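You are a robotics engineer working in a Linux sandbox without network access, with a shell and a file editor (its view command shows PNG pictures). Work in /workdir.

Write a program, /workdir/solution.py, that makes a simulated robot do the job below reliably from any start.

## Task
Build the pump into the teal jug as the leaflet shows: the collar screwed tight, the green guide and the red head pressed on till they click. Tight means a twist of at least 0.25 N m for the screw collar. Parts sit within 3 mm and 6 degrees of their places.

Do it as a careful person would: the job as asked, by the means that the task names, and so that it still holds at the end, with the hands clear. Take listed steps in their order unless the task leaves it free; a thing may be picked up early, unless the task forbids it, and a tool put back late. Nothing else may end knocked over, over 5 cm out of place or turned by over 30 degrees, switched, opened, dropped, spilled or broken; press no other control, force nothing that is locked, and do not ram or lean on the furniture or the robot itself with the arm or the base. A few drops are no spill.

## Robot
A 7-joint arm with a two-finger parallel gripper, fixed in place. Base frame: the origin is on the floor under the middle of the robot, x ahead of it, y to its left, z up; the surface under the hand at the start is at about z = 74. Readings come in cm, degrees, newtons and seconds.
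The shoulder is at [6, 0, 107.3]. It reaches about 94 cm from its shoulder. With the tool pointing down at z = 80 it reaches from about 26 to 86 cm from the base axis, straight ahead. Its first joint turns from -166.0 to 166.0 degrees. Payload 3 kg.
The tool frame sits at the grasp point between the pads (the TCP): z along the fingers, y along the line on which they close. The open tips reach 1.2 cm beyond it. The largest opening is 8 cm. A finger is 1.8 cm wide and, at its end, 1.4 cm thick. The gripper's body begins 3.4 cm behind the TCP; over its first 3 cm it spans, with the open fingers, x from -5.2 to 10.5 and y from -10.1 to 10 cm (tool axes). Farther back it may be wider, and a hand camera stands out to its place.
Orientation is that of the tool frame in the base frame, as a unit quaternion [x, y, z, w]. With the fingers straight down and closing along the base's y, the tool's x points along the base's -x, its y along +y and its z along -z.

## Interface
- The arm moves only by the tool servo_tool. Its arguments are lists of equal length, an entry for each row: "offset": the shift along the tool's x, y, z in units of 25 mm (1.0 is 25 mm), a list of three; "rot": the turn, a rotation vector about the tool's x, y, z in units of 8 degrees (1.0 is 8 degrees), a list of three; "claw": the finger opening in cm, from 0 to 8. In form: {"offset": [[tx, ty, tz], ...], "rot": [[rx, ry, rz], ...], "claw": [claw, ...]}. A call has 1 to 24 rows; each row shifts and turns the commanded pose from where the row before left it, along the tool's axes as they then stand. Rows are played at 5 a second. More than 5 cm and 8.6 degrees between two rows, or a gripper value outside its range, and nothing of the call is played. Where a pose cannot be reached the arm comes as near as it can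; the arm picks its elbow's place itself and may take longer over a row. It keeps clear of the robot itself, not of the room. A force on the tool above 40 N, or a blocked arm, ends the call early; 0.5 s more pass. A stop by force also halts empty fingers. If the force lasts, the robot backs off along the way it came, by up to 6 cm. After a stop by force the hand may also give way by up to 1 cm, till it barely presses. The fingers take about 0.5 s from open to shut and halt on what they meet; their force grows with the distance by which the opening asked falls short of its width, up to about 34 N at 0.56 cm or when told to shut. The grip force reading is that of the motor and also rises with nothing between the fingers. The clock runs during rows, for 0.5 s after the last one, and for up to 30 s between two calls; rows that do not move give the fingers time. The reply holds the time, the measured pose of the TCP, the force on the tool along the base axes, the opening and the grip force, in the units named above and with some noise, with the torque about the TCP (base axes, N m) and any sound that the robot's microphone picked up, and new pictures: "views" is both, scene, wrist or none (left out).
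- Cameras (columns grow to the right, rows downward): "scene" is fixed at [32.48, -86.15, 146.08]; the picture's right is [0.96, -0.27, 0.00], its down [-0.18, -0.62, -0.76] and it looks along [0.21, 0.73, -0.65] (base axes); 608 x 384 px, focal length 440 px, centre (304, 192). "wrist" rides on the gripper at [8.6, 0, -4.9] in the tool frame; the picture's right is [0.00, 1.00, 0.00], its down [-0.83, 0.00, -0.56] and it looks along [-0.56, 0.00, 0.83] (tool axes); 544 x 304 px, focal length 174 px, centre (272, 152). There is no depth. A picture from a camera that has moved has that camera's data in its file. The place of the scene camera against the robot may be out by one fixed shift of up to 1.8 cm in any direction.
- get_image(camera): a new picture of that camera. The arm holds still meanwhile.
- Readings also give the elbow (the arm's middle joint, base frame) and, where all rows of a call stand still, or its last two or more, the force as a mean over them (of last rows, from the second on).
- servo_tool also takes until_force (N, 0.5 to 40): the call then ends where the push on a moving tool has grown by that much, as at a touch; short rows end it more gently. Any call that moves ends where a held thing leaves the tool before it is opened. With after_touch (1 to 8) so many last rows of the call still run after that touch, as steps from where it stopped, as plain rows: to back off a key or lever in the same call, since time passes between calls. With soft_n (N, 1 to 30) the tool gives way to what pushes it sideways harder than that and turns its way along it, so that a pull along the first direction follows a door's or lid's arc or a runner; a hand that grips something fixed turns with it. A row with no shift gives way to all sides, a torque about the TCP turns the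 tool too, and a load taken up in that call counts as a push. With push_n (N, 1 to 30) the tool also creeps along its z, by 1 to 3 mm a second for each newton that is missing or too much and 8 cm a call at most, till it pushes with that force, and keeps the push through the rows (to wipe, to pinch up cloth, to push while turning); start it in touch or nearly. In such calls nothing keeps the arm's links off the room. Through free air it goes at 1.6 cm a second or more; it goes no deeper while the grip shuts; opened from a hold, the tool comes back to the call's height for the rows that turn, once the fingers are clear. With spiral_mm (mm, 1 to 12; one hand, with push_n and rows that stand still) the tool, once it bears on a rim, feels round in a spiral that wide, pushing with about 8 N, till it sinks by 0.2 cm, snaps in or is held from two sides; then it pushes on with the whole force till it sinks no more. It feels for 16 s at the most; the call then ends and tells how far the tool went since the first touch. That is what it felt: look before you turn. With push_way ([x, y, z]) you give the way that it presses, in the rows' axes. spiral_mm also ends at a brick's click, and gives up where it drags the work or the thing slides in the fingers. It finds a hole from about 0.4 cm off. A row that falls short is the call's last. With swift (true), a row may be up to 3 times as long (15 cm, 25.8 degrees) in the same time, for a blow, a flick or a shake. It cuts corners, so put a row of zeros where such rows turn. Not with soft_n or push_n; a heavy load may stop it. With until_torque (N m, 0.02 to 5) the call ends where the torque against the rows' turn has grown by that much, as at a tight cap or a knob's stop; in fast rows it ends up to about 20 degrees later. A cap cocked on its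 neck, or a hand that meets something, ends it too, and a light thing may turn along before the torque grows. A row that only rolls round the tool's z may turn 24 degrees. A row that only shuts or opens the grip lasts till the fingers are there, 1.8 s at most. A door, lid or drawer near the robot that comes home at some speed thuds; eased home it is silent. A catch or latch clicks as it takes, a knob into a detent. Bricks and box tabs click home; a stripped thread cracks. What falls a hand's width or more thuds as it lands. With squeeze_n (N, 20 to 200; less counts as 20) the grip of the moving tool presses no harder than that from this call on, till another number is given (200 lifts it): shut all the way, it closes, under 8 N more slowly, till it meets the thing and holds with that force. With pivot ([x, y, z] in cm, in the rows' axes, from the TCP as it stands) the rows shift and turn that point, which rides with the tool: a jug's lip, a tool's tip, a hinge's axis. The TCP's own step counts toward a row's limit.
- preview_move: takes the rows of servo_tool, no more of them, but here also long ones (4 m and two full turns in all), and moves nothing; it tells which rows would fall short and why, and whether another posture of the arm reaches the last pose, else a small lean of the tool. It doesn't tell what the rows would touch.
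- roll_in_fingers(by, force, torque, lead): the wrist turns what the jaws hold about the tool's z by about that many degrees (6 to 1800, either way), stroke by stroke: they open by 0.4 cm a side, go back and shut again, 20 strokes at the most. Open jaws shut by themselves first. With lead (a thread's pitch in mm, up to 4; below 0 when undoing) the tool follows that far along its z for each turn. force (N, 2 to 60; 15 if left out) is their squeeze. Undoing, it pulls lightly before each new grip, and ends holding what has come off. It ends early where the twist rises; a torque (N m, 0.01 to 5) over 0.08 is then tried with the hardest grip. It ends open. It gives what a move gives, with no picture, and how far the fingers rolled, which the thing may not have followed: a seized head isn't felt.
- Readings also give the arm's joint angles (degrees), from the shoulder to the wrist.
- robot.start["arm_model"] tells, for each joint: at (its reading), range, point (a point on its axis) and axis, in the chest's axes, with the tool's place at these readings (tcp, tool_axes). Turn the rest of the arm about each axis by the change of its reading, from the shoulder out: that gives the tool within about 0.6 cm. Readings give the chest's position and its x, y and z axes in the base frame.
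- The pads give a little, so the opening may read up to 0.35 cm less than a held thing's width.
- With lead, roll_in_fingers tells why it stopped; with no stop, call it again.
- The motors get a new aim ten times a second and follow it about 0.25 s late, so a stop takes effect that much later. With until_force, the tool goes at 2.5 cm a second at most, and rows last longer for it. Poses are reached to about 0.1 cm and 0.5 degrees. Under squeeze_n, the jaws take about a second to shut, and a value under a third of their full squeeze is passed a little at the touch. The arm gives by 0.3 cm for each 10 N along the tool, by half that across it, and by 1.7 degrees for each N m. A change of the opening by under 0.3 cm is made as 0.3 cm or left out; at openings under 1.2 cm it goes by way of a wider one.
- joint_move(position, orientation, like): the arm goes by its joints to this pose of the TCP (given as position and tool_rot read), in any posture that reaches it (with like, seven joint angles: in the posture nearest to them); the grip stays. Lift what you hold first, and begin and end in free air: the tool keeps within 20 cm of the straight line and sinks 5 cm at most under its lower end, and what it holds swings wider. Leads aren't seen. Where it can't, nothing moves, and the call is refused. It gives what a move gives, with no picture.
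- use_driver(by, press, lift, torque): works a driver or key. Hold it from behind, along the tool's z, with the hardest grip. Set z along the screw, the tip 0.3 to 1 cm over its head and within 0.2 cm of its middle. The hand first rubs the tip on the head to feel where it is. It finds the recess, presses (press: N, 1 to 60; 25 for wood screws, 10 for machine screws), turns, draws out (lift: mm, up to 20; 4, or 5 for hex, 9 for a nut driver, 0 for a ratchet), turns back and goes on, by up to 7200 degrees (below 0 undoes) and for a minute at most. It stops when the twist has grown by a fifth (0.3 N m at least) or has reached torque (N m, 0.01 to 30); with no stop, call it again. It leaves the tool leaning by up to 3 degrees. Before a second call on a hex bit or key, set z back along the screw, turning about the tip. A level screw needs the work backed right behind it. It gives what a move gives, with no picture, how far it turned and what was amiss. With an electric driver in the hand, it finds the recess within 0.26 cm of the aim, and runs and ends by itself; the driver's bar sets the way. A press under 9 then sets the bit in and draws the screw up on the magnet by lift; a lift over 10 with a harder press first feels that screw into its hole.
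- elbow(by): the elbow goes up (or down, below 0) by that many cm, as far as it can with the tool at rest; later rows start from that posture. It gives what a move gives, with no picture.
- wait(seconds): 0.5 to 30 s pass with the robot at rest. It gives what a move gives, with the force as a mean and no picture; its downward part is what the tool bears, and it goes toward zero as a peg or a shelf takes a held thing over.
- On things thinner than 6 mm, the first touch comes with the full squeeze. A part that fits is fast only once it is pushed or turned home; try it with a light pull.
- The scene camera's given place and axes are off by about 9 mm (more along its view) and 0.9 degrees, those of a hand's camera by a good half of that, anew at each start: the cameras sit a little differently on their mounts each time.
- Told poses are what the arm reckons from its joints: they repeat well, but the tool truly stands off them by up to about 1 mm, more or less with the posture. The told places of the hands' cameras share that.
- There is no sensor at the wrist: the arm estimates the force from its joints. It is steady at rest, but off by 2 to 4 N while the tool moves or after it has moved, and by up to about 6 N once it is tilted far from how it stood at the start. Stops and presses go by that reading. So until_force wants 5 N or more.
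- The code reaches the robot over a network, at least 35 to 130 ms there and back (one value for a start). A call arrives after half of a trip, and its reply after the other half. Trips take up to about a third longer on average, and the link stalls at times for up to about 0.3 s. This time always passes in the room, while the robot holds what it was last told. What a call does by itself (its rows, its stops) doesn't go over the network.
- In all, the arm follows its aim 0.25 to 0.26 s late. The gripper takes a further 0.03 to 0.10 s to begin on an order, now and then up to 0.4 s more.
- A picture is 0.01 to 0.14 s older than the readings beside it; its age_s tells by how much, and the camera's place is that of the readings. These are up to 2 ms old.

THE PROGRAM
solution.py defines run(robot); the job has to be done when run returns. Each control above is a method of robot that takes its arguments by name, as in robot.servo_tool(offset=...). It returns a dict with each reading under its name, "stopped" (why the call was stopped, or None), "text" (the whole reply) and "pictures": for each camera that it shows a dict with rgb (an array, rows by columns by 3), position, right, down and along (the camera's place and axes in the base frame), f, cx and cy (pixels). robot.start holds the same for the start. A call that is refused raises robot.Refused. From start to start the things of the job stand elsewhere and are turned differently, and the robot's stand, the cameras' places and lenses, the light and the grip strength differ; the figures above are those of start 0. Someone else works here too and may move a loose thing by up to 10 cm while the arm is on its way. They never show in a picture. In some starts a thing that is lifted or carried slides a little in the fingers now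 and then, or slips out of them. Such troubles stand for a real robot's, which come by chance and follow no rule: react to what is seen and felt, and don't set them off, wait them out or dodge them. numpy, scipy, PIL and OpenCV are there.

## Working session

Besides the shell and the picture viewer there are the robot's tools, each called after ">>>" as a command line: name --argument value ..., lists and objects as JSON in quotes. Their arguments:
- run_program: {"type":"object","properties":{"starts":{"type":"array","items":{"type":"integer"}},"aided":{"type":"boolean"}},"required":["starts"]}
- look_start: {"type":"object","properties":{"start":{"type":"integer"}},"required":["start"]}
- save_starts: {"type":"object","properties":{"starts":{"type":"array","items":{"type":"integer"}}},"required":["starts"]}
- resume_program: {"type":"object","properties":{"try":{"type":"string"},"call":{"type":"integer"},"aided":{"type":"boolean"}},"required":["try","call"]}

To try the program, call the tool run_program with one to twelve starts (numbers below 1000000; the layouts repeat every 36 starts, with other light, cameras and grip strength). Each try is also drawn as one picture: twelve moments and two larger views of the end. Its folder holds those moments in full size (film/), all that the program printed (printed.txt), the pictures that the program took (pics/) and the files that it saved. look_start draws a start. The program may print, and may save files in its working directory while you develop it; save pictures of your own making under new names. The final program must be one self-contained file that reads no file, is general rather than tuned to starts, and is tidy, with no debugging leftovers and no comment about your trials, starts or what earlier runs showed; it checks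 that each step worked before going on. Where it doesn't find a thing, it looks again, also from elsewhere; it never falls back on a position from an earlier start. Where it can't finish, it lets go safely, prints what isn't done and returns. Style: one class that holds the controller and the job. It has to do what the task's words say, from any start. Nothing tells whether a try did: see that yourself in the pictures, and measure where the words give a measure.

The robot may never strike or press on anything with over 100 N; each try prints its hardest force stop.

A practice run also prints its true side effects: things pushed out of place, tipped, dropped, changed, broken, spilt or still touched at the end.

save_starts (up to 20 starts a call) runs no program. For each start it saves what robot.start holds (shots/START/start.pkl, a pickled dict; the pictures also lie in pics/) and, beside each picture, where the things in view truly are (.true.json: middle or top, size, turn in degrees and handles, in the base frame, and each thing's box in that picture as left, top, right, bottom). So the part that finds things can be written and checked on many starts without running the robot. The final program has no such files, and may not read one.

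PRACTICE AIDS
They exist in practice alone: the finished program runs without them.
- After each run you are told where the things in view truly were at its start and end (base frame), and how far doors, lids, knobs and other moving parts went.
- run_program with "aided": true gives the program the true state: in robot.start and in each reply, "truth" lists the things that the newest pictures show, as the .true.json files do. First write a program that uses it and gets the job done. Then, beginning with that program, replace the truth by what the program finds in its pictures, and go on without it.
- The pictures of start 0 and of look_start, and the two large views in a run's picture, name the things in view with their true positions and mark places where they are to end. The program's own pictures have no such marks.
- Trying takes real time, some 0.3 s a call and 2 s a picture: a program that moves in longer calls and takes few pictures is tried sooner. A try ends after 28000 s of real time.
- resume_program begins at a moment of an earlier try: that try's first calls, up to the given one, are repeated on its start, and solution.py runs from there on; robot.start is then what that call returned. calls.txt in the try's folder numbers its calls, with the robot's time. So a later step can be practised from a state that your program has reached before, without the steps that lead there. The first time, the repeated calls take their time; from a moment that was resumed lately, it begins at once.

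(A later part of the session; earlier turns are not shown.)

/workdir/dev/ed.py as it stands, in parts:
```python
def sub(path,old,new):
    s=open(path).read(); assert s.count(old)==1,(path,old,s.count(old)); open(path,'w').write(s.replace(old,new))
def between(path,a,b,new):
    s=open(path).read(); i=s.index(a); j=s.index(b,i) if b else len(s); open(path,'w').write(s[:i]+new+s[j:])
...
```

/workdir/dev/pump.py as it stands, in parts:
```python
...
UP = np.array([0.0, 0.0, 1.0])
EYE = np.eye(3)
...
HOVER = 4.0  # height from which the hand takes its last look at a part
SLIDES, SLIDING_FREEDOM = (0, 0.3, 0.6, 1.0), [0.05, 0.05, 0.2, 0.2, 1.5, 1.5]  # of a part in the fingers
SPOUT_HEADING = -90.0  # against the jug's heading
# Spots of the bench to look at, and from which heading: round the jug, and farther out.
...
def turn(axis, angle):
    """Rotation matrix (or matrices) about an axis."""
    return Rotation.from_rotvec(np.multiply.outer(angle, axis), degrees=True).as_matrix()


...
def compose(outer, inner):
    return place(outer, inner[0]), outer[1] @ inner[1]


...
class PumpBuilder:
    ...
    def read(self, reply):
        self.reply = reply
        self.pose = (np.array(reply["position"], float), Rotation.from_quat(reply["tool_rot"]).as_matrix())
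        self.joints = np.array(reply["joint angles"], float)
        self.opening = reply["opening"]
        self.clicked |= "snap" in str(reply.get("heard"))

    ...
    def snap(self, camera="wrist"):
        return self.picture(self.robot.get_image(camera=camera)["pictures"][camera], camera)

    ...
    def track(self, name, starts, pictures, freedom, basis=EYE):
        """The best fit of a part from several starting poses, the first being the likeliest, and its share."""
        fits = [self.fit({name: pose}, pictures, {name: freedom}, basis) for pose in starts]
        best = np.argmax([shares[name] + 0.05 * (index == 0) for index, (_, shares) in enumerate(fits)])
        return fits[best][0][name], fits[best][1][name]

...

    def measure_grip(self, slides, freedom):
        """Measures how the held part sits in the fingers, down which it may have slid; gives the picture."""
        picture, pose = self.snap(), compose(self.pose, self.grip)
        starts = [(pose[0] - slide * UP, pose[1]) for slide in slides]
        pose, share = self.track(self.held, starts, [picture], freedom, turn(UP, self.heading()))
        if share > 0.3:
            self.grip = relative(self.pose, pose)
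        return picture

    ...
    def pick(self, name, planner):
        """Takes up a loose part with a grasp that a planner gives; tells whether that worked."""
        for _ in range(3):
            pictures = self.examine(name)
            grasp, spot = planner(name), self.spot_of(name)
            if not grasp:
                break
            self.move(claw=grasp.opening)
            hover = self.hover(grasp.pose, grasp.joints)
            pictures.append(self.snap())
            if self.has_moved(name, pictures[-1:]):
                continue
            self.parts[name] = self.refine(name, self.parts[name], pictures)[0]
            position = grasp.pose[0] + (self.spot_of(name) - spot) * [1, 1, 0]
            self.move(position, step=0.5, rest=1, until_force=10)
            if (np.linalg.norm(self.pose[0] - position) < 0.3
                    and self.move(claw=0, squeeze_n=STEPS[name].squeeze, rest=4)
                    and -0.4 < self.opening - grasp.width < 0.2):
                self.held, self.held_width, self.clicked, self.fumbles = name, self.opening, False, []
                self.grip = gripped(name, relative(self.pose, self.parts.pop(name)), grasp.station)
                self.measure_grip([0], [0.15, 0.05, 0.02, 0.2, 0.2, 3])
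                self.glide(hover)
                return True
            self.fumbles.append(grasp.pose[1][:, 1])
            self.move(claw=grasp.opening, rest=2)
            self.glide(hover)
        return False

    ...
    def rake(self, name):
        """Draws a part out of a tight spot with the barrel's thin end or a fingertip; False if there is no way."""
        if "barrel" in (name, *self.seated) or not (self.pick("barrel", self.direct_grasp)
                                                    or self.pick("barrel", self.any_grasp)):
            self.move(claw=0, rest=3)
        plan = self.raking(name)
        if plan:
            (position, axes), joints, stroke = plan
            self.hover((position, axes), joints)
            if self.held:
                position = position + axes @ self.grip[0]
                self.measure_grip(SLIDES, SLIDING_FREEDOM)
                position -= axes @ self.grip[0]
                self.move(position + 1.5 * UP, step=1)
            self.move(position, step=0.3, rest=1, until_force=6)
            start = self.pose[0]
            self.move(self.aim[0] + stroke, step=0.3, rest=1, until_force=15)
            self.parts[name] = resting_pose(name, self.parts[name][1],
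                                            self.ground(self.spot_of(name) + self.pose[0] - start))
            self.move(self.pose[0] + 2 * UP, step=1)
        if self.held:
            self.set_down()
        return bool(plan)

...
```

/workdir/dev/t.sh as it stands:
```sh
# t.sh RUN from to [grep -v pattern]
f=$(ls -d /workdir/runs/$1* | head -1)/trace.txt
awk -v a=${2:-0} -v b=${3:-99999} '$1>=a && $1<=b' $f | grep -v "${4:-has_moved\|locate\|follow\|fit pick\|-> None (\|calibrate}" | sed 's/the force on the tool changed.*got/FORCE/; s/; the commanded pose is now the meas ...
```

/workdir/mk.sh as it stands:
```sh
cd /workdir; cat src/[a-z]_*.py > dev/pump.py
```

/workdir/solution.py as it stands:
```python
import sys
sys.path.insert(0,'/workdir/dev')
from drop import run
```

```bash
cd /workdir/dev; for s in 58 67; do n=$(grep "TESTDROP head" ../runs/037_start$s/trace.txt | awk '{print $1}'); echo == $s $n; sh t.sh 037_start$s $n 9999 | grep -v "push\|twist" | cut -c1-140 | head -48; done
```

```text
== 58 806
 806 TESTDROP head [-17.27 11.98 9.28]
 815 find head 2 True (([-16.8 , 12.05, 1.62]), 'err [ 0.04 -0.01 -0.01] tilt 80.0/81 yaw -0.7')
 815 pick head -> (False, 0.0)
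 821 find head 2 True (([-16.85, 12.08, 1.66]), 'err [-0.02 -0.01 0.05] tilt 81.1/81 yaw -0.3')
 821 any_grasp head -> room 0.42 op 5.0 st 0.3 h -103 tilt 30 j [ 61. 46. -2. 97. -8. 66. -193.]
 835 find head 2 True (([-16.89, 11.99, 1.61]), 'err [ 0.03 -0.09 0.02] tilt 81.0/81 yaw -0.9')
 835 any_grasp head -> room 0.40 op 4.8 st 0.3 h -103 tilt 28 j [ 61. 44. -2. 99. -8. 63. -193.]
 849 find head 2 True (([-16.91, 12.02, 1.61]), 'err [-0. -0.07 0.01] tilt 81.2/81 yaw -0.5')
 849 any_grasp head -> room 0.41 op 5.3 st 0.4 h -257 tilt 54 j [ 74. 54. -7. 88. -30. 82. -13.]
 858 pick head -> (False, 5.31)
 859 rake head -> False
 866 find head 2 True (([-16.82, 12.04, 1.64]), 'err [ 0.03 -0.03 0.02] tilt 79.3/81 yaw -1.5')
 866 pick head -> (False, 0.0)
 872 find head 2 True (([-16.81, 12.01, 1.63]), 'err [ 0.06 -0.04 0.02] tilt 79.4/81 yaw -1.3')
 872 any_grasp head -> room 0.40 op 5.2 st 0.5 h -129 tilt 28 j [ 55. 45. 0. 96. 2. 66. -177.]
 886 find head 2 True (([-16.8 , 11.71, 1.62]), 'err [-0.02 -0.01 0.02] tilt 81.0/81 yaw -1.2')
 886 any_grasp head -> room 0.40 op 3.8 st 0.3 h -101 tilt 30 j [ 50. 46. 7. 95. -5. 69. -203.]
 893 fit measure_grip head 1 share 0.84 d [ 0.06 -0.01 -0.01] [ 0.01 -0. 1.98] err [ 0.12 -0.05 0.05] tilt 81.6/81 yaw 0.7
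 894 pick head -> (True, 2.92)
 901 let_go -> [-22.58 -5.43 1.22]
 907 find head 2 True (([-20.5, 11.8, 1.2]), 'err [-0.01 -0.02 0.05] tilt 0.0/0 yaw 0.8')
 907 direct_grasp head -> room 5.80 op 4.9 st 2.1 h 40 tilt 0 j [ 57. 30. 0. 129. -0. 21. 17.]
 914 fit measure_grip head 1 share 0.53 d [-0.05 0.02 -0.01] [ 0.01 -0.03 -0.31] err [-0.05 0.06 0.04] tilt 0.0/0 yaw 0.4
 915 pick head -> (True, 3.47)
 920 fit measure_grip head 1 share 0.65 d [ 0.02 -0. -0.01] [ 0.01 -0.64 -0.1 ] err [ 0.09 -0.09 0.08] tilt 0.7/0 yaw 0.3
 928 let_go -> [ 0.03 0.17 19.1 ]
 931 | stopped in row 10: FORCE z 22.81 F [ 1.8 1.7 -0.8]
 932 | heard: snap | stopped in row 5: the force on the tool passed its limit at 40 N (the readings are from after the stop) z 22.19 F [1.7 
 940 fit inspect head 2 share 0.80 d [-0.01 -0.21 0.04] [-0.65 -0.76 6.96] err [ 0.03 -0.07 0.05] tilt 1.0/1 yaw -1.0
 940 inspect head -> 0.04
 948 aim_spout -> False
 954 fit inspect head 2 share 0.83 d [ 0.04 -0.14 0.06] [0.34 0.01 1.32] err [ 0.04 -0.04 0.02] tilt 0.3/0 yaw 0.4
 954 inspect head -> 0.06
 966 fit inspect head 2 share 0.80 d [ 0.02 -0.13 0.01] [-0.74 -0.21 1.37] err [ 0.03 -0.03 0.01] tilt 0.8/0 yaw -0.6
 966 inspect head -> 0.01
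 966 aim_spout -> True
== 67 810
 810 TESTDROP head [-17.5 16.32 11.27]
 819 find head 2 True (([-15.3 , 23.19, 1.28]), 'err [ 0.04 0.06 -0.03] tilt 177.3/180 yaw -0.8')
 825 find head 2 True (([-15.3 , 23.2 , 1.28]), 'err [ 0.03 0.07 -0.02] tilt 177.5/180 yaw -0.9')
 825 pick head -> (False, 0.0)
 831 find head 2 True (([-15.31, 23.2 , 1.28]), 'err [ 0.03 0.06 -0.01] tilt 177.7/180 yaw -0.8')
 831 any_grasp head -> room 0.40 op 4.0 st 0.7 h -251 tilt 52 j [ 86. 76. -5. 43. -17. 108. -24.]
 845 find head 2 True (([-15.32, 23.21, 1.26]), 'err [ 0.02 0.06 -0.03] tilt 177.4/180 yaw -0.8')
 845 any_grasp head -> room 0.41 op 4.1 st 0.7 h 40 tilt 53 j [ 66. 74. 5. 48. 19. 105. 26.]
 860 find head 2 True (([-15.32, 23.14, 1.26]), 'err [ 0.06 0.11 -0.04] tilt 177.8/180 yaw 0.3')
 860 any_grasp head -> room 0.41 op 4.8 st 0.5 h 3 tilt 53 j [56. 56. 10. 85. 38. 74. 39.]
 868 pick head -> (False, 4.88)
 869 rake head -> False
 875 find head 2 True (([-15.3 , 23.22, 1.27]), 'err [ 0.04 0.07 -0.01] tilt 178.0/180 yaw -0.1')
 875 pick head -> (False, 0.0)
 881 find head 2 True (([-15.32, 23.18, 1.26]), 'err [ 0.03 0.04 -0.04] tilt 177.3/180 yaw -1.0')
 881 any_grasp head -> room 0.49 op 4.5 st 0.3 h -214 tilt 55 j [ 97. 59. -9. 79. -35. 82. -42.]
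 889 fit measure_grip head 1 share 0.64 d [ 0.13 -0.02 0.01] [-0. 0.02 2.38] err [-0. 0.03 0.08] tilt 176.7/178 yaw 0.7
 890 pick head -> (True, 2.92)
 897 let_go -> [-27.9 4.62 1.86]
 903 find head 2 True (([-17.44, 23.52, 1.64]), 'err [ 0.05 0.05 -0.04] tilt 79.9/81 yaw 0.4')
 903 pick head -> (False, 4.42)
 909 find head 2 True (([-17.45, 23.52, 1.67]), 'err [0.06 0.04 0.01] tilt 79.8/81 yaw 0.7')
 909 any_grasp head -> room 0.41 op 4.9 st 0.3 h -196 tilt 44 j [ 99. 46. -13. 103. -43. 53. -42.]
 916 fit measure_grip head 1 share 0.65 d [ 0.03 0.02 -0. ] [ 0. -0. -1.05] err [0.04 0.05 0.01] tilt 80.0/81 yaw 0.1
 917 pick head -> (True, 3.03)
 924 let_go -> [-28.93 5. 1.2 ]
 931 find head 2 True (([-16.64, 24.42, 1.2 ]), 'err [ 0.08 -0. -0.02] tilt 0.0/0 yaw -0.1')
 931 direct_grasp head -> room 5.80 op 4.9 st 2.1 h 40 tilt 0 j [ 78. 39. -0. 112. -0. 29. 38.]
 938 fit measure_grip head 1 share 0.74 d [-0.02 0.01 0. ] [-0. -0.03 -0.1 ] err [ 0.04 -0.01 -0.03] tilt 0.2/0 yaw -0.2
 939 pick head -> (True, 3.48)
 944 fit measure_grip head 1 share 0.77 d [-0. 0.01 0.03] [-0.01 -3.21 -0.44] err [ 0.05 -0.08 0.06] tilt 3.3/5 yaw -0.6
 952 let_go -> [-0.06 0.15 19.11]
 955 | stopped in row 10: FORCE z 22.68 F [-1.2 -1. 1.3]
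 956 | heard: snap z 22.09 F [-3.6 -6.5 29.7]
 964 fit inspect head 2 share 0.89 d [ 0.05 -0.03 0. ] [-0.16 0.06 8.04] err [ 0.06 0.02 -0.09] tilt 0.2/0 yaw -0.2
 964 inspect head -> 0.00
 972 aim_spout -> False
 978 fit inspect head 2 share 0.89 d [ 0.01 -0.02 0.06] [-0.23 0.24 0.58] err [ 0.03 0.04 -0.04] tilt 0.3/0 yaw 0.3
 978 inspect head -> 0.06
 990 fit inspect head 2 share 0.87 d [ 0.05 -0.02 0.04] [-1.02 -0.22 0.59] err [ 0.06 0.04 -0.03] tilt 1.0/1 yaw -0.7
 990 inspect head -> 0.04
 990 aim_spout -> True
```

```bash
cd /workdir/dev; export OMP_NUM_THREADS=1; cat ed.py; cat > e60.py <<'E'
from ed import *
between(F,'    def measure_grip(','        pose, share = self.track(self.held','''    def measure_grip(self, travelled):
        """Measures how the held part sits in the fingers, in which it may slide or swing as it travels.

        Gives the picture.
        """
        picture, pose = self.snap(), compose(self.pose, self.grip)
        starts, freedom = [pose], [0.15, 0.05, 0.02, 0.2, 0.2, 3]
        if travelled:
            freedom = [0.05, 0.05, 0.2, 0.2, 1.5, 1.5]
            starts += [(pose[0] - slide * UP, pose[1]) for slide in (0.3, 0.6, 1.0)]
        if travelled and self.held in ("barrel", "piston"):
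            starts += [compose((self.pose[0], self.pose[1] @ turn(EYE[1], swing)), self.grip)
                       for swing in (-9, -6, -3, 3, 6, 9)]
''')
s=open(F).read()
s=s.replace('self.measure_grip([0], [0.15, 0.05, 0.02, 0.2, 0.2, 3])','self.measure_grip(travelled=False)').replace('self.measure_grip(SLIDES, SLIDING_FREEDOM)','self.measure_grip(travelled=True)')
open(F,'w').write(s)
sub(A,'SLIDES, SLIDING_FREEDOM = (0, 0.3, 0.6, 1.0), [0.05, 0.05, 0.2, 0.2, 1.5, 1.5]  # of a part in the fingers\n','')
E
python e60.py; sh ../mk.sh; grep -n "SLID\|measure_grip" pump.py; sed -n '/def measure_grip/,/def hover/p' pump.py
```

```text
def sub(path,old,new):
    s=open(path).read(); assert s.count(old)==1,(path,old,s.count(old)); open(path,'w').write(s.replace(old,new))
def between(path,a,b,new):
    s=open(path).read(); i=s.index(a); j=s.index(b,i) if b else len(s); open(path,'w').write(s[:i]+new+s[j:])
A,B,C,D,E,F=['/workdir/src/'+n+'.py' for n in 'a_head b_parts c_arm d_see e_plan f_job'.split()]
1280:    def measure_grip(self, travelled):
1327:                self.measure_grip(travelled=False)
1363:                self.measure_grip(travelled=True)
1437:            picture = self.measure_grip(travelled=True)
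    def measure_grip(self, travelled):
        """Measures how the held part sits in the fingers, in which it may slide or swing as it travels.

        Gives the picture.
        """
        picture, pose = self.snap(), compose(self.pose, self.grip)
        starts, freedom = [pose], [0.15, 0.05, 0.02, 0.2, 0.2, 3]
        if travelled:
            freedom = [0.05, 0.05, 0.2, 0.2, 1.5, 1.5]
            starts += [(pose[0] - slide * UP, pose[1]) for slide in (0.3, 0.6, 1.0)]
        if travelled and self.held in ("barrel", "piston"):
            starts += [compose((self.pose[0], self.pose[1] @ turn(EYE[1], swing)), self.grip)
                       for swing in (-9, -6, -3, 3, 6, 9)]
        pose, share = self.track(self.held, starts, [picture], freedom, turn(UP, self.heading()))
        if share > 0.3:
            self.grip = relative(self.pose, pose)
        return picture

    def hover(self, pose, joints):
```

```bash
cd /workdir; cp dev/pump.py solution.py; cp -r src src_038; python -c "import ast;ast.parse(open('solution.py').read())"; grep -n "truth\|open(\|import" solution.py; awk 'length>120' solution.py | wc -l
```

```text
8:from collections import namedtuple
9:from contextlib import suppress
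10:from itertools import islice
11:from types import SimpleNamespace
13:import cv2
14:import numpy as np
15:from scipy.ndimage import maximum_filter
16:from scipy.optimize import minimize
17:from scipy.spatial.transform import Rotation
0
```

>>> run_program --starts '[108,109,110,111,112,113,114,115,116,117,118,119]'

```text
start 108: the program ran to its end; ended at 764 s after 484 calls; force stops 0; side effects: none; picture: runs/038_start108/film.png
truly, at the start (base frame, cm): neck seal middle [77.4, 14.5, 74.7], turned -98.0 degrees; pump barrel middle [74.7, -7.3, 75.3], turned 6.0 degrees; pump spring middle [51.9, 17.1, 76.0], turned 109.0 degrees; pump piston middle [58.1, 8.1, 77.5], turned 4.0 degrees; dose ring middle [69.7, -31.4, 74.6], turned 82.0 degrees; screw collar middle [45.7, -19.1, 75.0], turned -36.0 degrees; stem guide middle [57.0, -27.8, 74.8], turned 65.0 degrees; pump head middle [59.9, -47.5, 75.2], turned 131.0 degrees; teal quart jug middle [61.8, -15.0, 81.0], turned -90.0 degrees
truly, at the end (base frame, cm): dose ring middle [61.8, -15.0, 91.0], turned 111.0 degrees; screw collar middle [61.8, -15.0, 87.4], turned -107.0 degrees; stem guide middle [61.8, -15.0, 89.5], turned 42.0 degrees; pump head middle [61.6, -17.1, 93.7], turned -95.0 degrees; teal quart jug middle [61.8, -15.0, 81.0], turned -95.0 degrees; pump leaflet middle [93.3, -10.3, 87.3], turned -86.0 degrees
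the pump is built

start 109: the program ran to its end; ended at 829 s after 533 calls; force stops 0; side effects: none; picture: runs/038_start109/film.png
truly, at the start (base frame, cm): neck seal middle [45.7, 72.3, 74.7], turned -81.0 degrees; pump barrel middle [24.7, 55.9, 75.3], turned -160.0 degrees; valve ball middle [52.3, 62.4, 74.6], turned 172.0 degrees; pump spring middle [17.9, 78.5, 76.0], turned -97.0 degrees; pump piston middle [36.9, 48.1, 77.5], turned 139.0 degrees; dose ring middle [51.0, 42.1, 74.6], turned -95.0 degrees; screw collar middle [66.8, 46.9, 75.0], turned 5.0 degrees; stem guide middle [58.6, 52.3, 74.8], turned -39.0 degrees; pump head middle [41.3, 36.8, 75.2], turned 75.0 degrees; teal quart jug middle [43.7, 57.8, 81.0], turned -45.0 degrees
truly, at the end (base frame, cm): pump barrel middle [43.7, 57.9, 82.8], turned -130.0 degrees; dose ring middle [43.7, 57.9, 91.0], turned -65.0 degrees; screw collar middle [43.7, 57.8, 87.4], turned 171.0 degrees; stem guide middle [43.7, 57.9, 89.5], turned -39.0 degrees; pump head middle [45.0, 56.3, 93.7], turned -50.0 degrees; teal quart jug middle [43.7, 57.8, 81.0], turned -50.0 degrees; pump leaflet middle [69.8, 73.0, 87.3], turned -37.0 degrees
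the pump is built

start 110: the program ran to its end; ended at 828 s after 517 calls; force stops 0; side effects: none; picture: runs/038_start110/film.png
truly, at the start (base frame, cm): neck seal middle [60.6, 47.3, 74.7], turned 103.0 degrees; pump barrel middle [30.8, 70.6, 75.9], turned 135.0 degrees; valve ball middle [28.6, 42.1, 74.6], turned 142.0 degrees; pump spring middle [9.2, 67.4, 76.0], turned -177.0 degrees; pump piston middle [14.4, 56.6, 77.5], turned 96.0 degrees; dose ring middle [44.4, 69.0, 74.6], turned -83.0 degrees; screw collar middle [42.3, 33.2, 75.0], turned -73.0 degrees; stem guide middle [60.0, 32.3, 74.8], turned -60.0 degrees; pump head middle [69.2, 41.6, 75.2], turned -171.0 degrees; teal quart jug middle [43.7, 50.8, 81.0], turned -45.0 degrees
truly, at the end (base frame, cm): pump barrel middle [43.7, 50.7, 82.8], turned -78.0 degrees; dose ring middle [43.8, 50.7, 91.0], turned -63.0 degrees; screw collar middle [43.7, 50.8, 87.4], turned -140.0 degrees; stem guide middle [43.7, 50.7, 89.5], turned -20.0 degrees; pump head middle [45.1, 49.1, 93.7], turned -50.0 degrees; teal quart jug middle [43.7, 50.8, 81.0], turned -50.0 degrees; pump leaflet middle [61.3, 73.9, 87.3], turned -39.0 degrees
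the pump is built

start 111: the program ran to its end; ended at 807 s after 487 calls; force stops 0; side effects: none; picture: runs/038_start111/film.png
truly, at the start (base frame, cm): neck seal middle [58.2, 31.1, 74.7], turned 8.0 degrees; pump barrel middle [42.1, 10.7, 75.3], turned 93.0 degrees; pump spring middle [55.1, 22.7, 76.0], turned -77.0 degrees; pump piston middle [58.7, 36.2, 77.5], turned -4.0 degrees; dose ring middle [65.4, -22.0, 74.6], turned -39.0 degrees; screw collar middle [74.6, -5.2, 75.0], turned -54.0 degrees; stem guide middle [45.2, -13.3, 74.8], turned 22.0 degrees; pump head middle [70.3, -29.0, 75.2], turned 40.0 degrees; teal quart jug middle [61.8, 5.0, 81.0], turned -90.0 degrees
truly, at the end (base frame, cm): dose ring middle [61.9, 5.0, 91.0], turned 3.0 degrees; screw collar middle [61.8, 5.0, 87.4], turned -82.0 degrees; stem guide middle [61.8, 5.0, 89.5], turned 63.0 degrees; pump head middle [61.7, 3.0, 93.7], turned -95.0 degrees; teal quart jug middle [61.8, 5.0, 81.0], turned -95.0 degrees; pump leaflet middle [91.2, 9.7, 87.3], turned -87.0 degrees
the piston slipped out of the fingers; trying again
the pump is built

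start 112: the program ran to its end; ended at 767 s after 482 calls; force stops 1, the hardest at 94 N; side effects: none; picture: runs/038_start112/film.png
truly, at the start (base frame, cm): neck seal middle [53.7, 27.2, 74.7], turned 96.0 degrees; pump barrel middle [61.7, 45.6, 75.3], turned -179.0 degrees; pump spring middle [78.9, 39.4, 76.0], turned 155.0 degrees; pump piston middle [85.3, 12.0, 77.5], turned 22.0 degrees; dose ring middle [85.3, 4.7, 74.6], turned -8.0 degrees; screw collar middle [65.5, 20.5, 75.0], turned -134.0 degrees; stem guide middle [64.7, -4.9, 74.8], turned -3.0 degrees; pump head middle [70.1, -16.2, 75.2], turned -122.0 degrees; teal quart jug middle [71.8, 5.0, 81.0], turned -90.0 degrees
truly, at the end (base frame, cm): dose ring middle [71.9, 5.0, 91.0], turned -82.0 degrees; screw collar middle [71.8, 5.0, 87.4], turned 93.0 degrees; stem guide middle [71.9, 5.0, 89.5], turned -24.0 degrees; pump head middle [71.7, 3.0, 93.7], turned -95.0 degrees; teal quart jug middle [71.8, 5.0, 81.0], turned -95.0 degrees; pump leaflet middle [101.9, -1.0, 87.3], turned -96.0 degrees
the pump is built

start 113: the program ran to its end; ended at 814 s after 487 calls; force stops 1, the hardest at 40 N; side effects: none; picture: runs/038_start113/film.png
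truly, at the start (base frame, cm): neck seal middle [73.5, 13.3, 74.7], turned 12.0 degrees; pump barrel middle [81.4, 6.6, 75.3], turned 3.0 degrees; pump spring middle [71.9, -23.7, 76.0], turned -172.0 degrees; pump piston middle [66.9, 11.6, 77.5], turned -121.0 degrees; dose ring middle [49.0, -20.5, 74.6], turned -47.0 degrees; screw collar middle [62.9, -45.7, 75.0], turned 80.0 degrees; stem guide middle [54.7, -41.1, 74.8], turned -106.0 degrees; pump head middle [67.3, -57.6, 75.2], turned 69.0 degrees; teal quart jug middle [61.8, -25.0, 81.0], turned -90.0 degrees
truly, at the end (base frame, cm): pump barrel middle [61.9, -25.0, 82.8], turned -69.0 degrees; dose ring middle [61.9, -25.0, 91.0], turned -30.0 degrees; screw collar middle [61.8, -25.0, 87.4], turned -123.0 degrees; stem guide middle [61.9, -25.0, 89.5], turned -67.0 degrees; pump head middle [61.6, -27.0, 93.7], turned -97.0 degrees; teal quart jug middle [61.8, -25.0, 81.0], turned -95.0 degrees; pump leaflet middle [90.9, -31.0, 87.3], turned -101.0 degrees
the head slipped out of the fingers; trying again
the pump is built

start 114: the program ran to its end; ended at 804 s after 481 calls; force stops 0; side effects: none; picture: runs/038_start114/film.png
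truly, at the start (base frame, cm): neck seal middle [43.0, 53.7, 74.7], turned 85.0 degrees; pump barrel middle [53.2, 46.6, 75.3], turned 104.0 degrees; valve ball middle [55.6, 59.3, 74.6], turned 64.0 degrees; pump spring middle [72.3, 55.1, 76.0], turned 73.0 degrees; pump piston middle [73.7, 41.6, 77.5], turned 61.0 degrees; dose ring middle [73.8, 30.1, 74.6], turned -139.0 degrees; screw collar middle [57.3, 20.7, 75.0], turned 59.0 degrees; stem guide middle [71.3, 21.4, 74.8], turned 128.0 degrees; pump head middle [68.5, 14.9, 75.2], turned 1.0 degrees
truly, at the end (base frame, cm): dose ring middle [61.9, 35.0, 91.0], turned -89.0 degrees; screw collar middle [61.8, 35.0, 87.4], turned -165.0 degrees; stem guide middle [61.9, 35.0, 89.5], turned -165.0 degrees; pump head middle [61.7, 33.0, 93.7], turned -95.0 degrees; teal quart jug middle [61.8, 35.0, 81.0], turned -95.0 degrees; pump leaflet middle [88.8, 26.9, 87.3], turned -85.0 degrees
the pump is built

start 115: the program ran to its end; ended at 803 s after 501 calls; force stops 0; side effects: none; picture: runs/038_start115/film.png
truly, at the start (base frame, cm): neck seal middle [63.2, 55.8, 74.7], turned -55.0 degrees; pump barrel middle [42.6, 42.1, 75.3], turned 35.0 degrees; valve ball middle [58.3, 35.6, 74.6], turned -122.0 degrees; pump spring middle [37.8, 59.8, 76.0], turned -162.0 degrees; pump piston middle [34.3, 55.0, 77.5], turned -10.0 degrees; dose ring middle [57.1, 62.8, 74.6], turned -21.0 degrees; screw collar middle [67.8, 22.9, 75.0], turned 151.0 degrees; stem guide middle [63.4, 39.7, 74.8], turned -141.0 degrees; pump head middle [49.4, 31.2, 75.2], turned 127.0 degrees
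truly, at the end (base frame, cm): pump barrel middle [54.4, 47.2, 82.8], turned 70.0 degrees; dose ring middle [54.4, 47.2, 91.0], turned 29.0 degrees; screw collar middle [54.3, 47.2, 87.4], turned 9.0 degrees; stem guide middle [54.4, 47.2, 89.5], turned -170.0 degrees; pump head middle [55.7, 45.6, 93.7], turned -50.0 degrees; teal quart jug middle [54.3, 47.2, 81.0], turned -50.0 degrees; pump leaflet middle [78.8, 65.9, 87.3], turned -38.0 degrees
the pump is built

start 116: the program ran to its end; ended at 644 s after 408 calls; force stops 1, the hardest at 40 N; side effects: none; picture: runs/038_start116/film.png
truly, at the start (base frame, cm): neck seal middle [61.0, 40.0, 74.7], turned 155.0 degrees; pump barrel middle [41.0, 45.7, 75.3], turned 80.0 degrees; valve ball middle [29.5, 58.2, 74.6], turned 104.0 degrees; pump spring middle [30.8, 69.2, 76.0], turned -31.0 degrees; pump piston middle [37.7, 61.3, 77.5], turned 45.0 degrees; dose ring middle [70.5, 52.7, 74.6], turned 140.0 degrees; screw collar middle [66.0, 60.1, 75.0], turned 51.0 degrees; stem guide middle [77.1, 22.5, 74.8], turned -134.0 degrees; pump head middle [67.6, 34.9, 75.2], turned -124.0 degrees; teal quart jug middle [54.3, 54.3, 81.0], turned -45.0 degrees
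truly, at the end (base frame, cm): neck seal middle [54.4, 54.3, 86.9], turned 173.0 degrees; pump barrel middle [54.3, 54.3, 82.8], turned -4.0 degrees; pump piston middle [54.3, 54.3, 90.1], turned 44.0 degrees; dose ring middle [70.5, 52.7, 74.6], turned 140.0 degrees; screw collar middle [64.9, 63.9, 75.0], turned 95.0 degrees; stem guide middle [77.1, 22.5, 74.8], turned -134.0 degrees; pump head middle [67.6, 34.9, 75.2], turned -124.0 degrees; teal quart jug middle [54.3, 54.3, 81.0], turned -45.0 degrees; pump leaflet middle [81.4, 69.1, 87.3], turned -41.0 degrees
there is no way to grip the collar; trying again
there is no way to grip the collar; trying again
there is no way to grip the collar; trying again
there is no way to grip the collar; trying again
there is no way to grip the collar; trying again
there is no way to grip the collar; trying again
there is no way to grip the collar; trying again
the tries are used up; not done: collar, guide, ring, head

start 117: the program ran to its end; ended at 776 s after 492 calls; force stops 0; side effects: none; picture: runs/038_start117/film.png
truly, at the start (base frame, cm): neck seal middle [73.4, -6.4, 74.7], turned 32.0 degrees; pump barrel middle [70.9, 11.7, 75.5], turned 141.0 degrees; valve ball middle [46.1, 7.5, 74.6], turned -170.0 degrees; pump spring middle [78.5, 35.1, 76.0], turned -149.0 degrees; pump piston middle [59.6, 33.8, 77.5], turned -113.0 degrees; dose ring middle [65.7, -15.6, 74.6], turned -68.0 degrees; screw collar middle [72.0, -19.8, 75.0], turned 158.0 degrees; stem guide middle [57.6, -15.5, 74.8], turned 15.0 degrees; pump head middle [51.5, 2.7, 75.2], turned 62.0 degrees; teal quart jug middle [61.8, 0.0, 81.0], turned -90.0 degrees
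truly, at the end (base frame, cm): dose ring middle [61.8, 0.0, 91.0], turned -70.0 degrees; screw collar middle [61.8, 0.0, 87.4], turned 58.0 degrees; stem guide middle [61.9, 0.0, 89.5], turned 101.0 degrees; pump head middle [61.7, -2.0, 93.7], turned -93.0 degrees; teal quart jug middle [61.8, 0.0, 81.0], turned -95.0 degrees; pump leaflet middle [93.1, 5.6, 87.3], turned -78.0 degrees
the guide slipped out of the fingers; trying again
the pump is built

start 118: the program ran to its end; ended at 785 s after 496 calls; force stops 0; side effects: none; picture: runs/038_start118/film.png
truly, at the start (base frame, cm): neck seal middle [57.0, 26.3, 74.7], turned 136.0 degrees; pump barrel middle [42.9, 31.4, 75.3], turned 90.0 degrees; valve ball middle [46.4, 3.0, 74.6], turned 7.0 degrees; pump spring middle [63.4, 33.1, 76.0], turned 124.0 degrees; pump piston middle [49.5, 21.6, 77.5], turned 104.0 degrees; dose ring middle [55.7, -15.0, 74.6], turned -119.0 degrees; screw collar middle [44.3, 7.7, 75.0], turned 167.0 degrees; stem guide middle [73.0, 7.9, 74.8], turned -101.0 degrees; pump head middle [59.7, -4.7, 75.2], turned -173.0 degrees; teal quart jug middle [61.8, 10.0, 81.0], turned -90.0 degrees
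truly, at the end (base frame, cm): dose ring middle [61.8, 10.0, 91.0], turned -79.0 degrees; screw collar middle [61.8, 10.0, 87.4], turned -30.0 degrees; stem guide middle [61.8, 10.0, 89.5], turned -60.0 degrees; pump head middle [61.6, 8.0, 93.7], turned -95.0 degrees; teal quart jug middle [61.8, 10.0, 81.0], turned -95.0 degrees; pump leaflet middle [88.3, 11.9, 87.3], turned -90.0 degrees
the pump is built

start 119: the program ran to its end; ended at 813 s after 518 calls; force stops 0; side effects: none; picture: runs/038_start119/film.png
truly, at the start (base frame, cm): neck seal middle [63.9, 22.1, 74.7], turned -123.0 degrees; pump barrel middle [74.5, 45.6, 75.3], turned 98.0 degrees; pump spring middle [82.7, 6.4, 76.0], turned 129.0 degrees; pump piston middle [77.3, 32.2, 77.5], turned -139.0 degrees; dose ring middle [55.0, 7.3, 74.6], turned 19.0 degrees; screw collar middle [44.2, -15.7, 75.0], turned -143.0 degrees; stem guide middle [79.6, -10.3, 74.8], turned 15.0 degrees; pump head middle [68.3, -14.9, 75.2], turned 54.0 degrees; teal quart jug middle [66.8, 5.0, 81.0], turned -90.0 degrees
truly, at the end (base frame, cm): pump barrel middle [66.9, 5.0, 82.8], turned -125.0 degrees; dose ring middle [66.8, 4.9, 91.0], turned 69.0 degrees; screw collar middle [66.8, 5.0, 87.4], turned 83.0 degrees; stem guide middle [66.9, 5.0, 89.5], turned 44.0 degrees; pump head middle [66.7, 2.9, 93.7], turned -96.0 degrees; teal quart jug middle [66.8, 5.0, 81.0], turned -95.0 degrees; pump leaflet middle [97.4, -3.6, 87.3], turned -96.0 degrees
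the pump is built
```

```bash
cd /workdir/runs; ls 038_start112 038_start112/pics | head -30; grep -n -i "stop" 038_start112/calls.txt | cut -c1-260 | head -20; head -5 038_start112/calls.txt | cut -c1-300
```

```text
038_start112:
calls.txt
film
film.png
pics
printed.txt
solution.py

038_start112/pics:
000_scene.json
000_scene.png
000_wrist.json
000_wrist.png
001_scene.json
001_scene.png
004_wrist.json
004_wrist.png
008_wrist.json
008_wrist.png
012_wrist.json
012_wrist.png
015_wrist.json
015_wrist.png
019_wrist.json
019_wrist.png
023_wrist.json
023_wrist.png
026_wrist.json
026_wrist.png
030_wrist.json
1 0.1 s get_image
2 2.7 s joint_move
3 3.7 s servo_tool
4 3.7 s get_image
5 6.4 s joint_move
```

View /workdir/runs/038_start116/film.png

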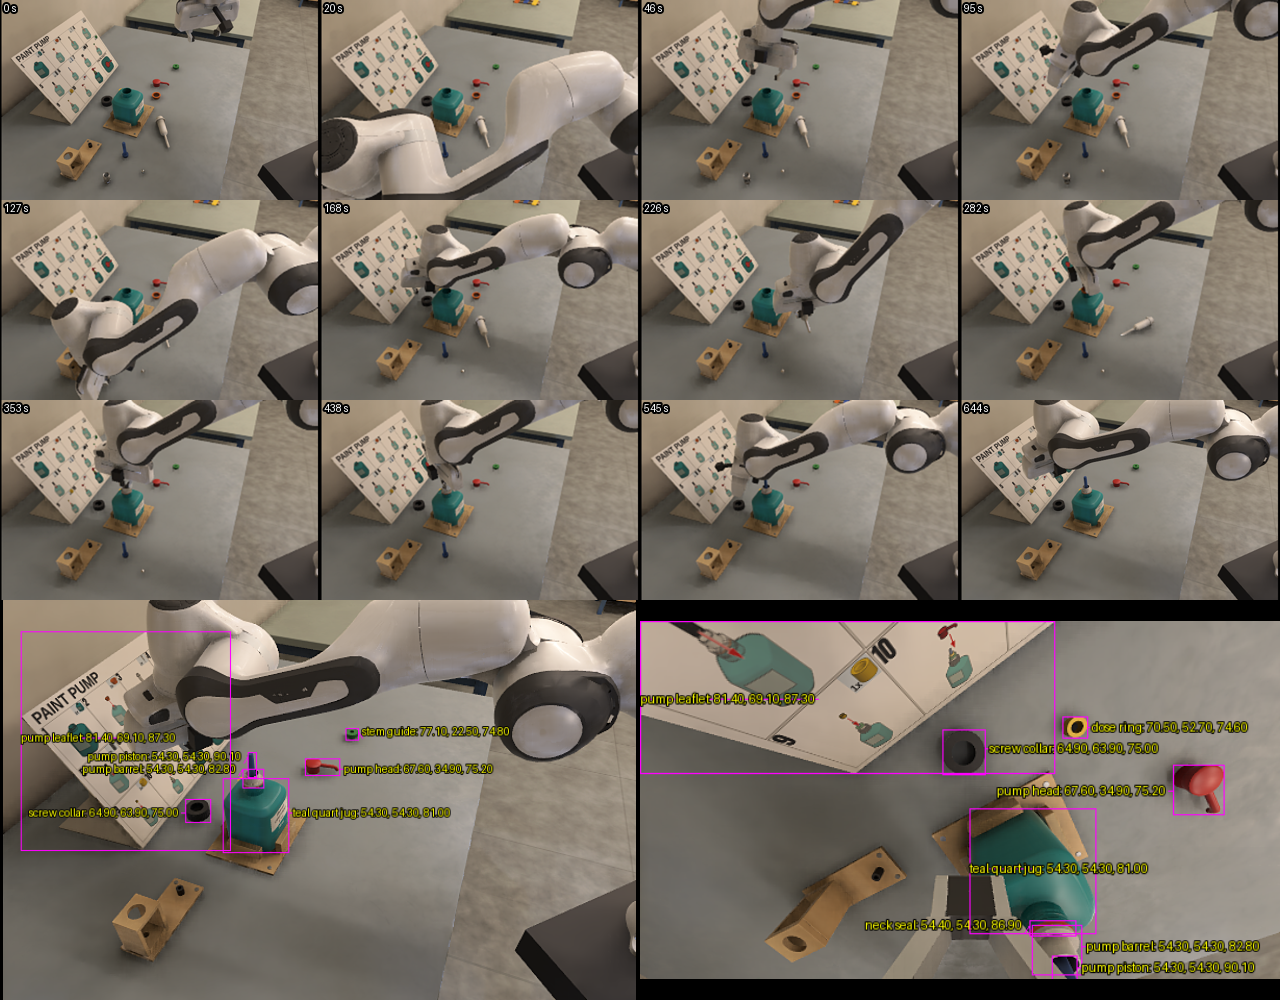

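```bash
cd /workdir; printf "import sys\nsys.path.insert(0,'/workdir/dev')\nfrom dbg import run\n" > solution.py; cat dev/rec.py; awk '{print $1,$2,$4}' runs/038_start112/calls.txt | tr '\n' ';' | sed 's/servo_tool/s/g; s/get_image/I/g; s/joint_move/J/g' | cut -c1-6000
```

```text
import pickle, time, numpy as np
class Rec:
    """records calls and replies"""
    def __init__(s,robot): s._r=robot; s.start=robot.start; s.Refused=robot.Refused; s.log=[]; s.t0=time.time(); s.n=0
    def __getattr__(s,name):
        f=getattr(s._r,name)
        def call(**kw):
            s.n+=1
            try: o=f(**kw)
            except s.Refused as e: s.log.append((name,kw,e.args[0] if e.args else '')); print('  REFUSED',name,e); raise
            s.log.append((name,kw,o)); return o
        return call
    def save(s): pickle.dump((dict(s.start),s.log),open('log.pkl','wb')); print('real %.0f s'%(time.time()-s.t0))
1 0.1 I;2 2.7 J;3 3.7 s;4 3.7 I;5 6.4 J;6 8.1 s;7 8.2 I;8 10.5 J;9 12.2 s;10 12.3 I;11 14.7 J;12 16.4 s;13 16.4 I;14 19.3 J;15 20.3 s;16 20.4 I;17 23.6 J;18 24.5 s;19 24.6 I;20 26.2 J;21 27.2 s;22 27.3 I;23 28.9 J;24 29.9 s;25 30.0 I;26 34.0 J;27 35.0 s;28 35.0 I;29 39.7 J;30 40.6 s;31 40.7 I;32 43.5 J;33 44.5 s;34 44.6 I;35 47.2 J;36 48.1 s;37 48.2 I;38 80.6 J;39 81.6 s;40 81.6 I;41 84.8 J;42 85.8 s;43 85.9 I;44 91.1 s;45 92.7 J;46 93.7 s;47 93.8 I;48 96.5 s;49 98.5 s;50 98.5 I;51 101.0 s;52 102.7 s;53 106.2 J;54 107.7 s;55 109.7 s;56 110.5 s;57 112.0 s;58 114.2 s;59 117.1 J;60 118.8 s;61 118.9 I;62 121.8 J;63 122.8 s;64 122.9 I;65 124.8 s;66 127.3 J;67 128.3 s;68 128.4 I;69 131.2 s;70 133.4 s;71 133.5 I;72 135.9 s;73 138.2 s;74 140.4 J;75 143.3 s;76 144.3 s;77 144.4 I;78 145.8 s;79 146.8 s;80 147.7 s;81 149.9 s;82 150.9 s;83 151.7 s;84 153.2 s;85 155.4 s;86 156.3 J;87 157.9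 s;88 160.8 s;89 162.9 s;90 163.9 s;91 165.0 s;92 166.3 J;93 167.3 s;94 167.4 I;95 170.4 J;96 171.4 s;97 171.5 I;98 174.5 J;99 175.5 s;100 175.6 I;101 178.6 J;102 179.5 s;103 179.6 I;104 183.2 s;105 184.8 J;106 185.8 s;107 185.8 I;108 188.7 s;109 190.5 s;110 192.1 s;111 194.5 s;112 196.4 J;113 197.3 s;114 197.4 I;115 200.3 J;116 201.3 s;117 201.4 I;118 204.5 s;119 207.1 J;120 208.1 s;121 208.2 I;122 211.0 s;123 213.2 s;124 213.3 I;125 215.8 s;126 218.1 s;127 221.8 J;128 222.6 s;129 223.6 s;130 223.7 I;131 225.2 s;132 227.6 s;133 232.9 s;134 234.4 s;135 235.9 s;136 236.7 s;137 238.5 s;138 240.7 s;139 241.9 s;140 244.7 J;141 245.7 s;142 248.6 s;143 254.4 s;144 257.0 s;145 257.9 s;146 259.1 s;147 260.4 J;148 261.4 s;149 261.5 I;150 265.2 J;151 266.2 s;152 266.2 I;153 270.4 J;154 271.4 s;155 271.5 I;156 273.8 J;157 274.8 s;158 274.9 I;159 277.8 J;160 278.8 s;161 278.9 I;162 280.3 s;163 282.9 J;164 283.8 s;165 283.9 I;166 286.6 s;167 289.0 s;168 289.1 I;169 291.5 s;170 293.6 s;171 295.6 J;172 297.1 s;173 298.1 s;174 298.2 I;175 299.4 s;176 301.6 s;177 302.6 s;178 303.4 s;179 304.9 s;180 307.1 s;181 309.3 J;182 310.3 s;183 310.4 I;184 312.2 J;185 313.2 s;186 313.3 I;187 316.2 J;188 317.2 s;189 317.2 I;190 319.5 s;191 320.9 J;192 321.9 s;193 322.9 s;194 322.9 I;195 325.7 s;196 327.7 s;197 327.8 I;198 330.2 s;199 332.5 s;200 335.4 J;201 337.3 s;202 338.3 s;203 338.4 I;204 339.6 s;205 342.0 s;206 343.8 s;207 344.6 s;208 346.1 s;209 348.5 s;210 349.9 J;211 350.9 s;212 351.0 I;213 352.6 J;214 353.5 s;215 353.6 I;216 356.7 J;217 357.7 s;218 357.7 I;219 360.6 s;220 363.1 J;221 364.1 s;222 364.2 I;223 367.0 s;224 369.0 s;225 369.0 I;226 371.5 s;227 373.7 s;228 376.3 J;229 377.3 s;230 378.3 s;231 378.4 I;232 379.9 s;233 380.9 s;234 381.9 s;235 384.2 s;236 386.4 s;237 387.2 s;238 388.8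 s;239 390.9 s;240 391.8 J;241 393.4 s;242 395.9 s;243 398.6 s;244 399.6 s;245 400.8 s;246 402.0 J;247 403.0 s;248 403.1 I;249 406.2 J;250 407.1 s;251 407.2 I;252 410.8 J;253 411.8 s;254 411.9 I;255 414.9 J;256 415.9 s;257 415.9 I;258 418.3 s;259 419.9 J;260 420.9 s;261 420.9 I;262 423.8 s;263 425.8 s;264 425.8 I;265 428.3 s;266 430.8 s;267 432.8 J;268 434.6 s;269 435.6 s;270 435.6 I;271 437.0 s;272 438.0 s;273 438.9 s;274 441.3 s;275 446.5 s;276 448.0 s;277 448.8 s;278 450.4 s;279 452.6 s;280 453.6 s;281 454.4 s;282 455.8 J;283 456.7 s;284 458.3 s;285 460.2 s;286 463.0 s;287 465.8 s;288 468.4 s;289 470.3 s;290 471.1 s;291 476.5 s;292 477.4 s;293 478.2 s;294 479.2 s;295 481.2 s;296 483.9 s;297 486.8 s;298 489.4 s;299 491.4 s;300 492.1 s;301 497.5 s;302 498.6 s;303 499.4 s;304 500.4 s;305 502.3 s;306 505.1 s;307 507.9 s;308 510.4 s;309 511.2 s;310 512.0 s;311 512.8 s;312 513.5 s;313 514.4 s;314 515.2 s;315 515.9 s;316 516.7 s;317 518.7 s;318 520.3 s;319 521.1 s;320 521.9 s;321 527.2 s;322 528.6 s;323 529.4 s;324 530.4 s;325 532.5 s;326 535.3 s;327 538.1 s;328 540.8 s;329 541.6 s;330 542.4 s;331 543.3 s;332 544.1 s;333 544.9 s;334 545.6 s;335 546.4 s;336 547.2 s;337 549.2 s;338 549.9 s;339 550.7 s;340 551.5 s;341 557.0 s;342 558.4 s;343 559.2 s;344 560.2 s;345 562.1 s;346 564.9 s;347 566.5 s;348 567.2 s;349 568.0 s;350 568.8 s;351 570.4 s;352 571.1 s;353 572.0 s;354 573.4 s;355 574.4 s;356 575.6 J;357 576.6 s;358 576.6 I;359 578.9 J;360 579.9 s;361 580.0 I;362 583.6 J;363 584.6 s;364 584.6 I;365 587.1 s;366 588.9 J;367 590.9 s;368 591.9 s;369 591.9 I;370 593.4 s;371 596.1 J;372 597.1 s;373 598.1 s;374 598.2 I;375 601.7 s;376 603.1 J;377 604.1 s;378 604.2 I;379 607.0 s;380 609.1 s;381 609.2 I;382 611.7 s;383 614.0 s;384 615.5 J;385 617.3 s;386 618.2 s;387 618.3 I;388 619.6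 s;389 622.0 s;390 625.7 s;391 626.5 s;392 627.9 s;393 630.0 s;394 631.4 s;395 632.4 J;396 633.6 s;397 635.8 s;398 638.6 s;399 641.1 s;400 642.1 s;401 643.3 s;402 645.9 s;403 647.2 J;404 648.1 s;405 649.1 s;406 649.1 I;407 652.2 J;408 653.2 s;409 653.3 I;410 657.0 J;411 658.2 s;412 659.1 s;413 659.2 I;414 662.2 J;415 663.1 s;416 663.2 I;417 665.1 s;418 666.2 J;419 667.2 s;420 667.3 I;421 670.0 s;422 672.2 s;423 672.3 I;424 674.7 s;425 677.2 s;426 679.2 J;427 681.2 s;428 682.1 s;429 682.2 I;430 683.5 s;431 684.5 s;432 686.8 s;433 689.4 s;434 690.2 s;435 691.8 s;436 694.0 s;437 695.3 s;438 696.4 J;439 697.1 s;440 698.1 s;441 698.2 I;442 701.9 J;443 702.8 s;444 702.9 I;445 705.7 J;446 706.7 s;447 706.8 I;448 709.8 J;449 710.7 s;450 710.8 I;451 716.9 s;452 718.0 J;453 719.0 s;454 719.1 I;455 722.0 s;456 724.0 s;457 724.1 I;458 726.7 s;459 729.0 s;460 731.0 J;461 733.1 s;462 734.1 s;463 734.2 I;464 735.5 s;465 737.9 s;466 738.9 s;467 739.6 s;468 741.2 s;469 743.4 s;470 744.3 J;471 745.8 s;472 748.3 s;473 750.9 s;474 751.9 s;475 753.0 s;476 754.4 J;477 755.4 s;478 755.5 I;479 758.9 J;480 759.9 s;481 759.9 I;482 766.9 s;
```

>>> run_program --starts '[112,116]' --aided true

```text
start 112: the program ran to its end; ended at 777 s after 491 calls; force stops 0; side effects: none; picture: runs/039_start112/film.png
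truly, at the start (base frame, cm): neck seal middle [53.7, 27.2, 74.7], turned 96.0 degrees; pump barrel middle [61.7, 45.6, 75.3], turned -179.0 degrees; pump spring middle [78.9, 39.4, 76.0], turned 155.0 degrees; pump piston middle [85.3, 12.0, 77.5], turned 22.0 degrees; dose ring middle [85.3, 4.7, 74.6], turned -8.0 degrees; screw collar middle [65.5, 20.5, 75.0], turned -134.0 degrees; stem guide middle [64.7, -4.9, 74.8], turned -3.0 degrees; pump head middle [70.1, -16.2, 75.2], turned -122.0 degrees; teal quart jug middle [71.8, 5.0, 81.0], turned -90.0 degrees
truly, at the end (base frame, cm): dose ring middle [71.9, 4.9, 91.0], turned -148.0 degrees; screw collar middle [71.8, 5.0, 87.4], turned 33.0 degrees; stem guide middle [71.9, 5.0, 89.5], turned -24.0 degrees; pump head middle [71.7, 2.9, 93.7], turned -95.0 degrees; teal quart jug middle [71.8, 5.0, 81.0], turned -95.0 degrees; pump leaflet middle [101.9, -1.0, 87.3], turned -96.0 degrees
the pump is built
real 918 s
calls 491

start 116: the program ran to its end; ended at 922 s after 581 calls; force stops 0; side effects: none; picture: runs/039_start116/film.png
truly, at the start (base frame, cm): neck seal middle [61.0, 40.0, 74.7], turned 155.0 degrees; pump barrel middle [41.0, 45.7, 75.3], turned 80.0 degrees; valve ball middle [29.5, 58.2, 74.6], turned 104.0 degrees; pump spring middle [30.8, 69.2, 76.0], turned -31.0 degrees; pump piston middle [37.7, 61.3, 77.5], turned 45.0 degrees; dose ring middle [70.5, 52.7, 74.6], turned 140.0 degrees; screw collar middle [66.0, 60.1, 75.0], turned 51.0 degrees; stem guide middle [77.1, 22.5, 74.8], turned -134.0 degrees; pump head middle [67.6, 34.9, 75.2], turned -124.0 degrees; teal quart jug middle [54.3, 54.3, 81.0], turned -45.0 degrees
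truly, at the end (base frame, cm): pump barrel middle [54.3, 54.4, 82.8], turned 48.0 degrees; dose ring middle [54.3, 54.3, 91.0], turned 140.0 degrees; screw collar middle [54.3, 54.3, 87.4], turned 109.0 degrees; stem guide middle [54.3, 54.4, 89.5], turned -106.0 degrees; pump head middle [55.6, 52.8, 93.7], turned -50.0 degrees; teal quart jug middle [54.3, 54.3, 81.0], turned -50.0 degrees; pump leaflet middle [81.4, 69.1, 87.3], turned -41.0 degrees
the collar can't go in as it is held; trying again
the pump is built
real 1070 s
calls 581
```

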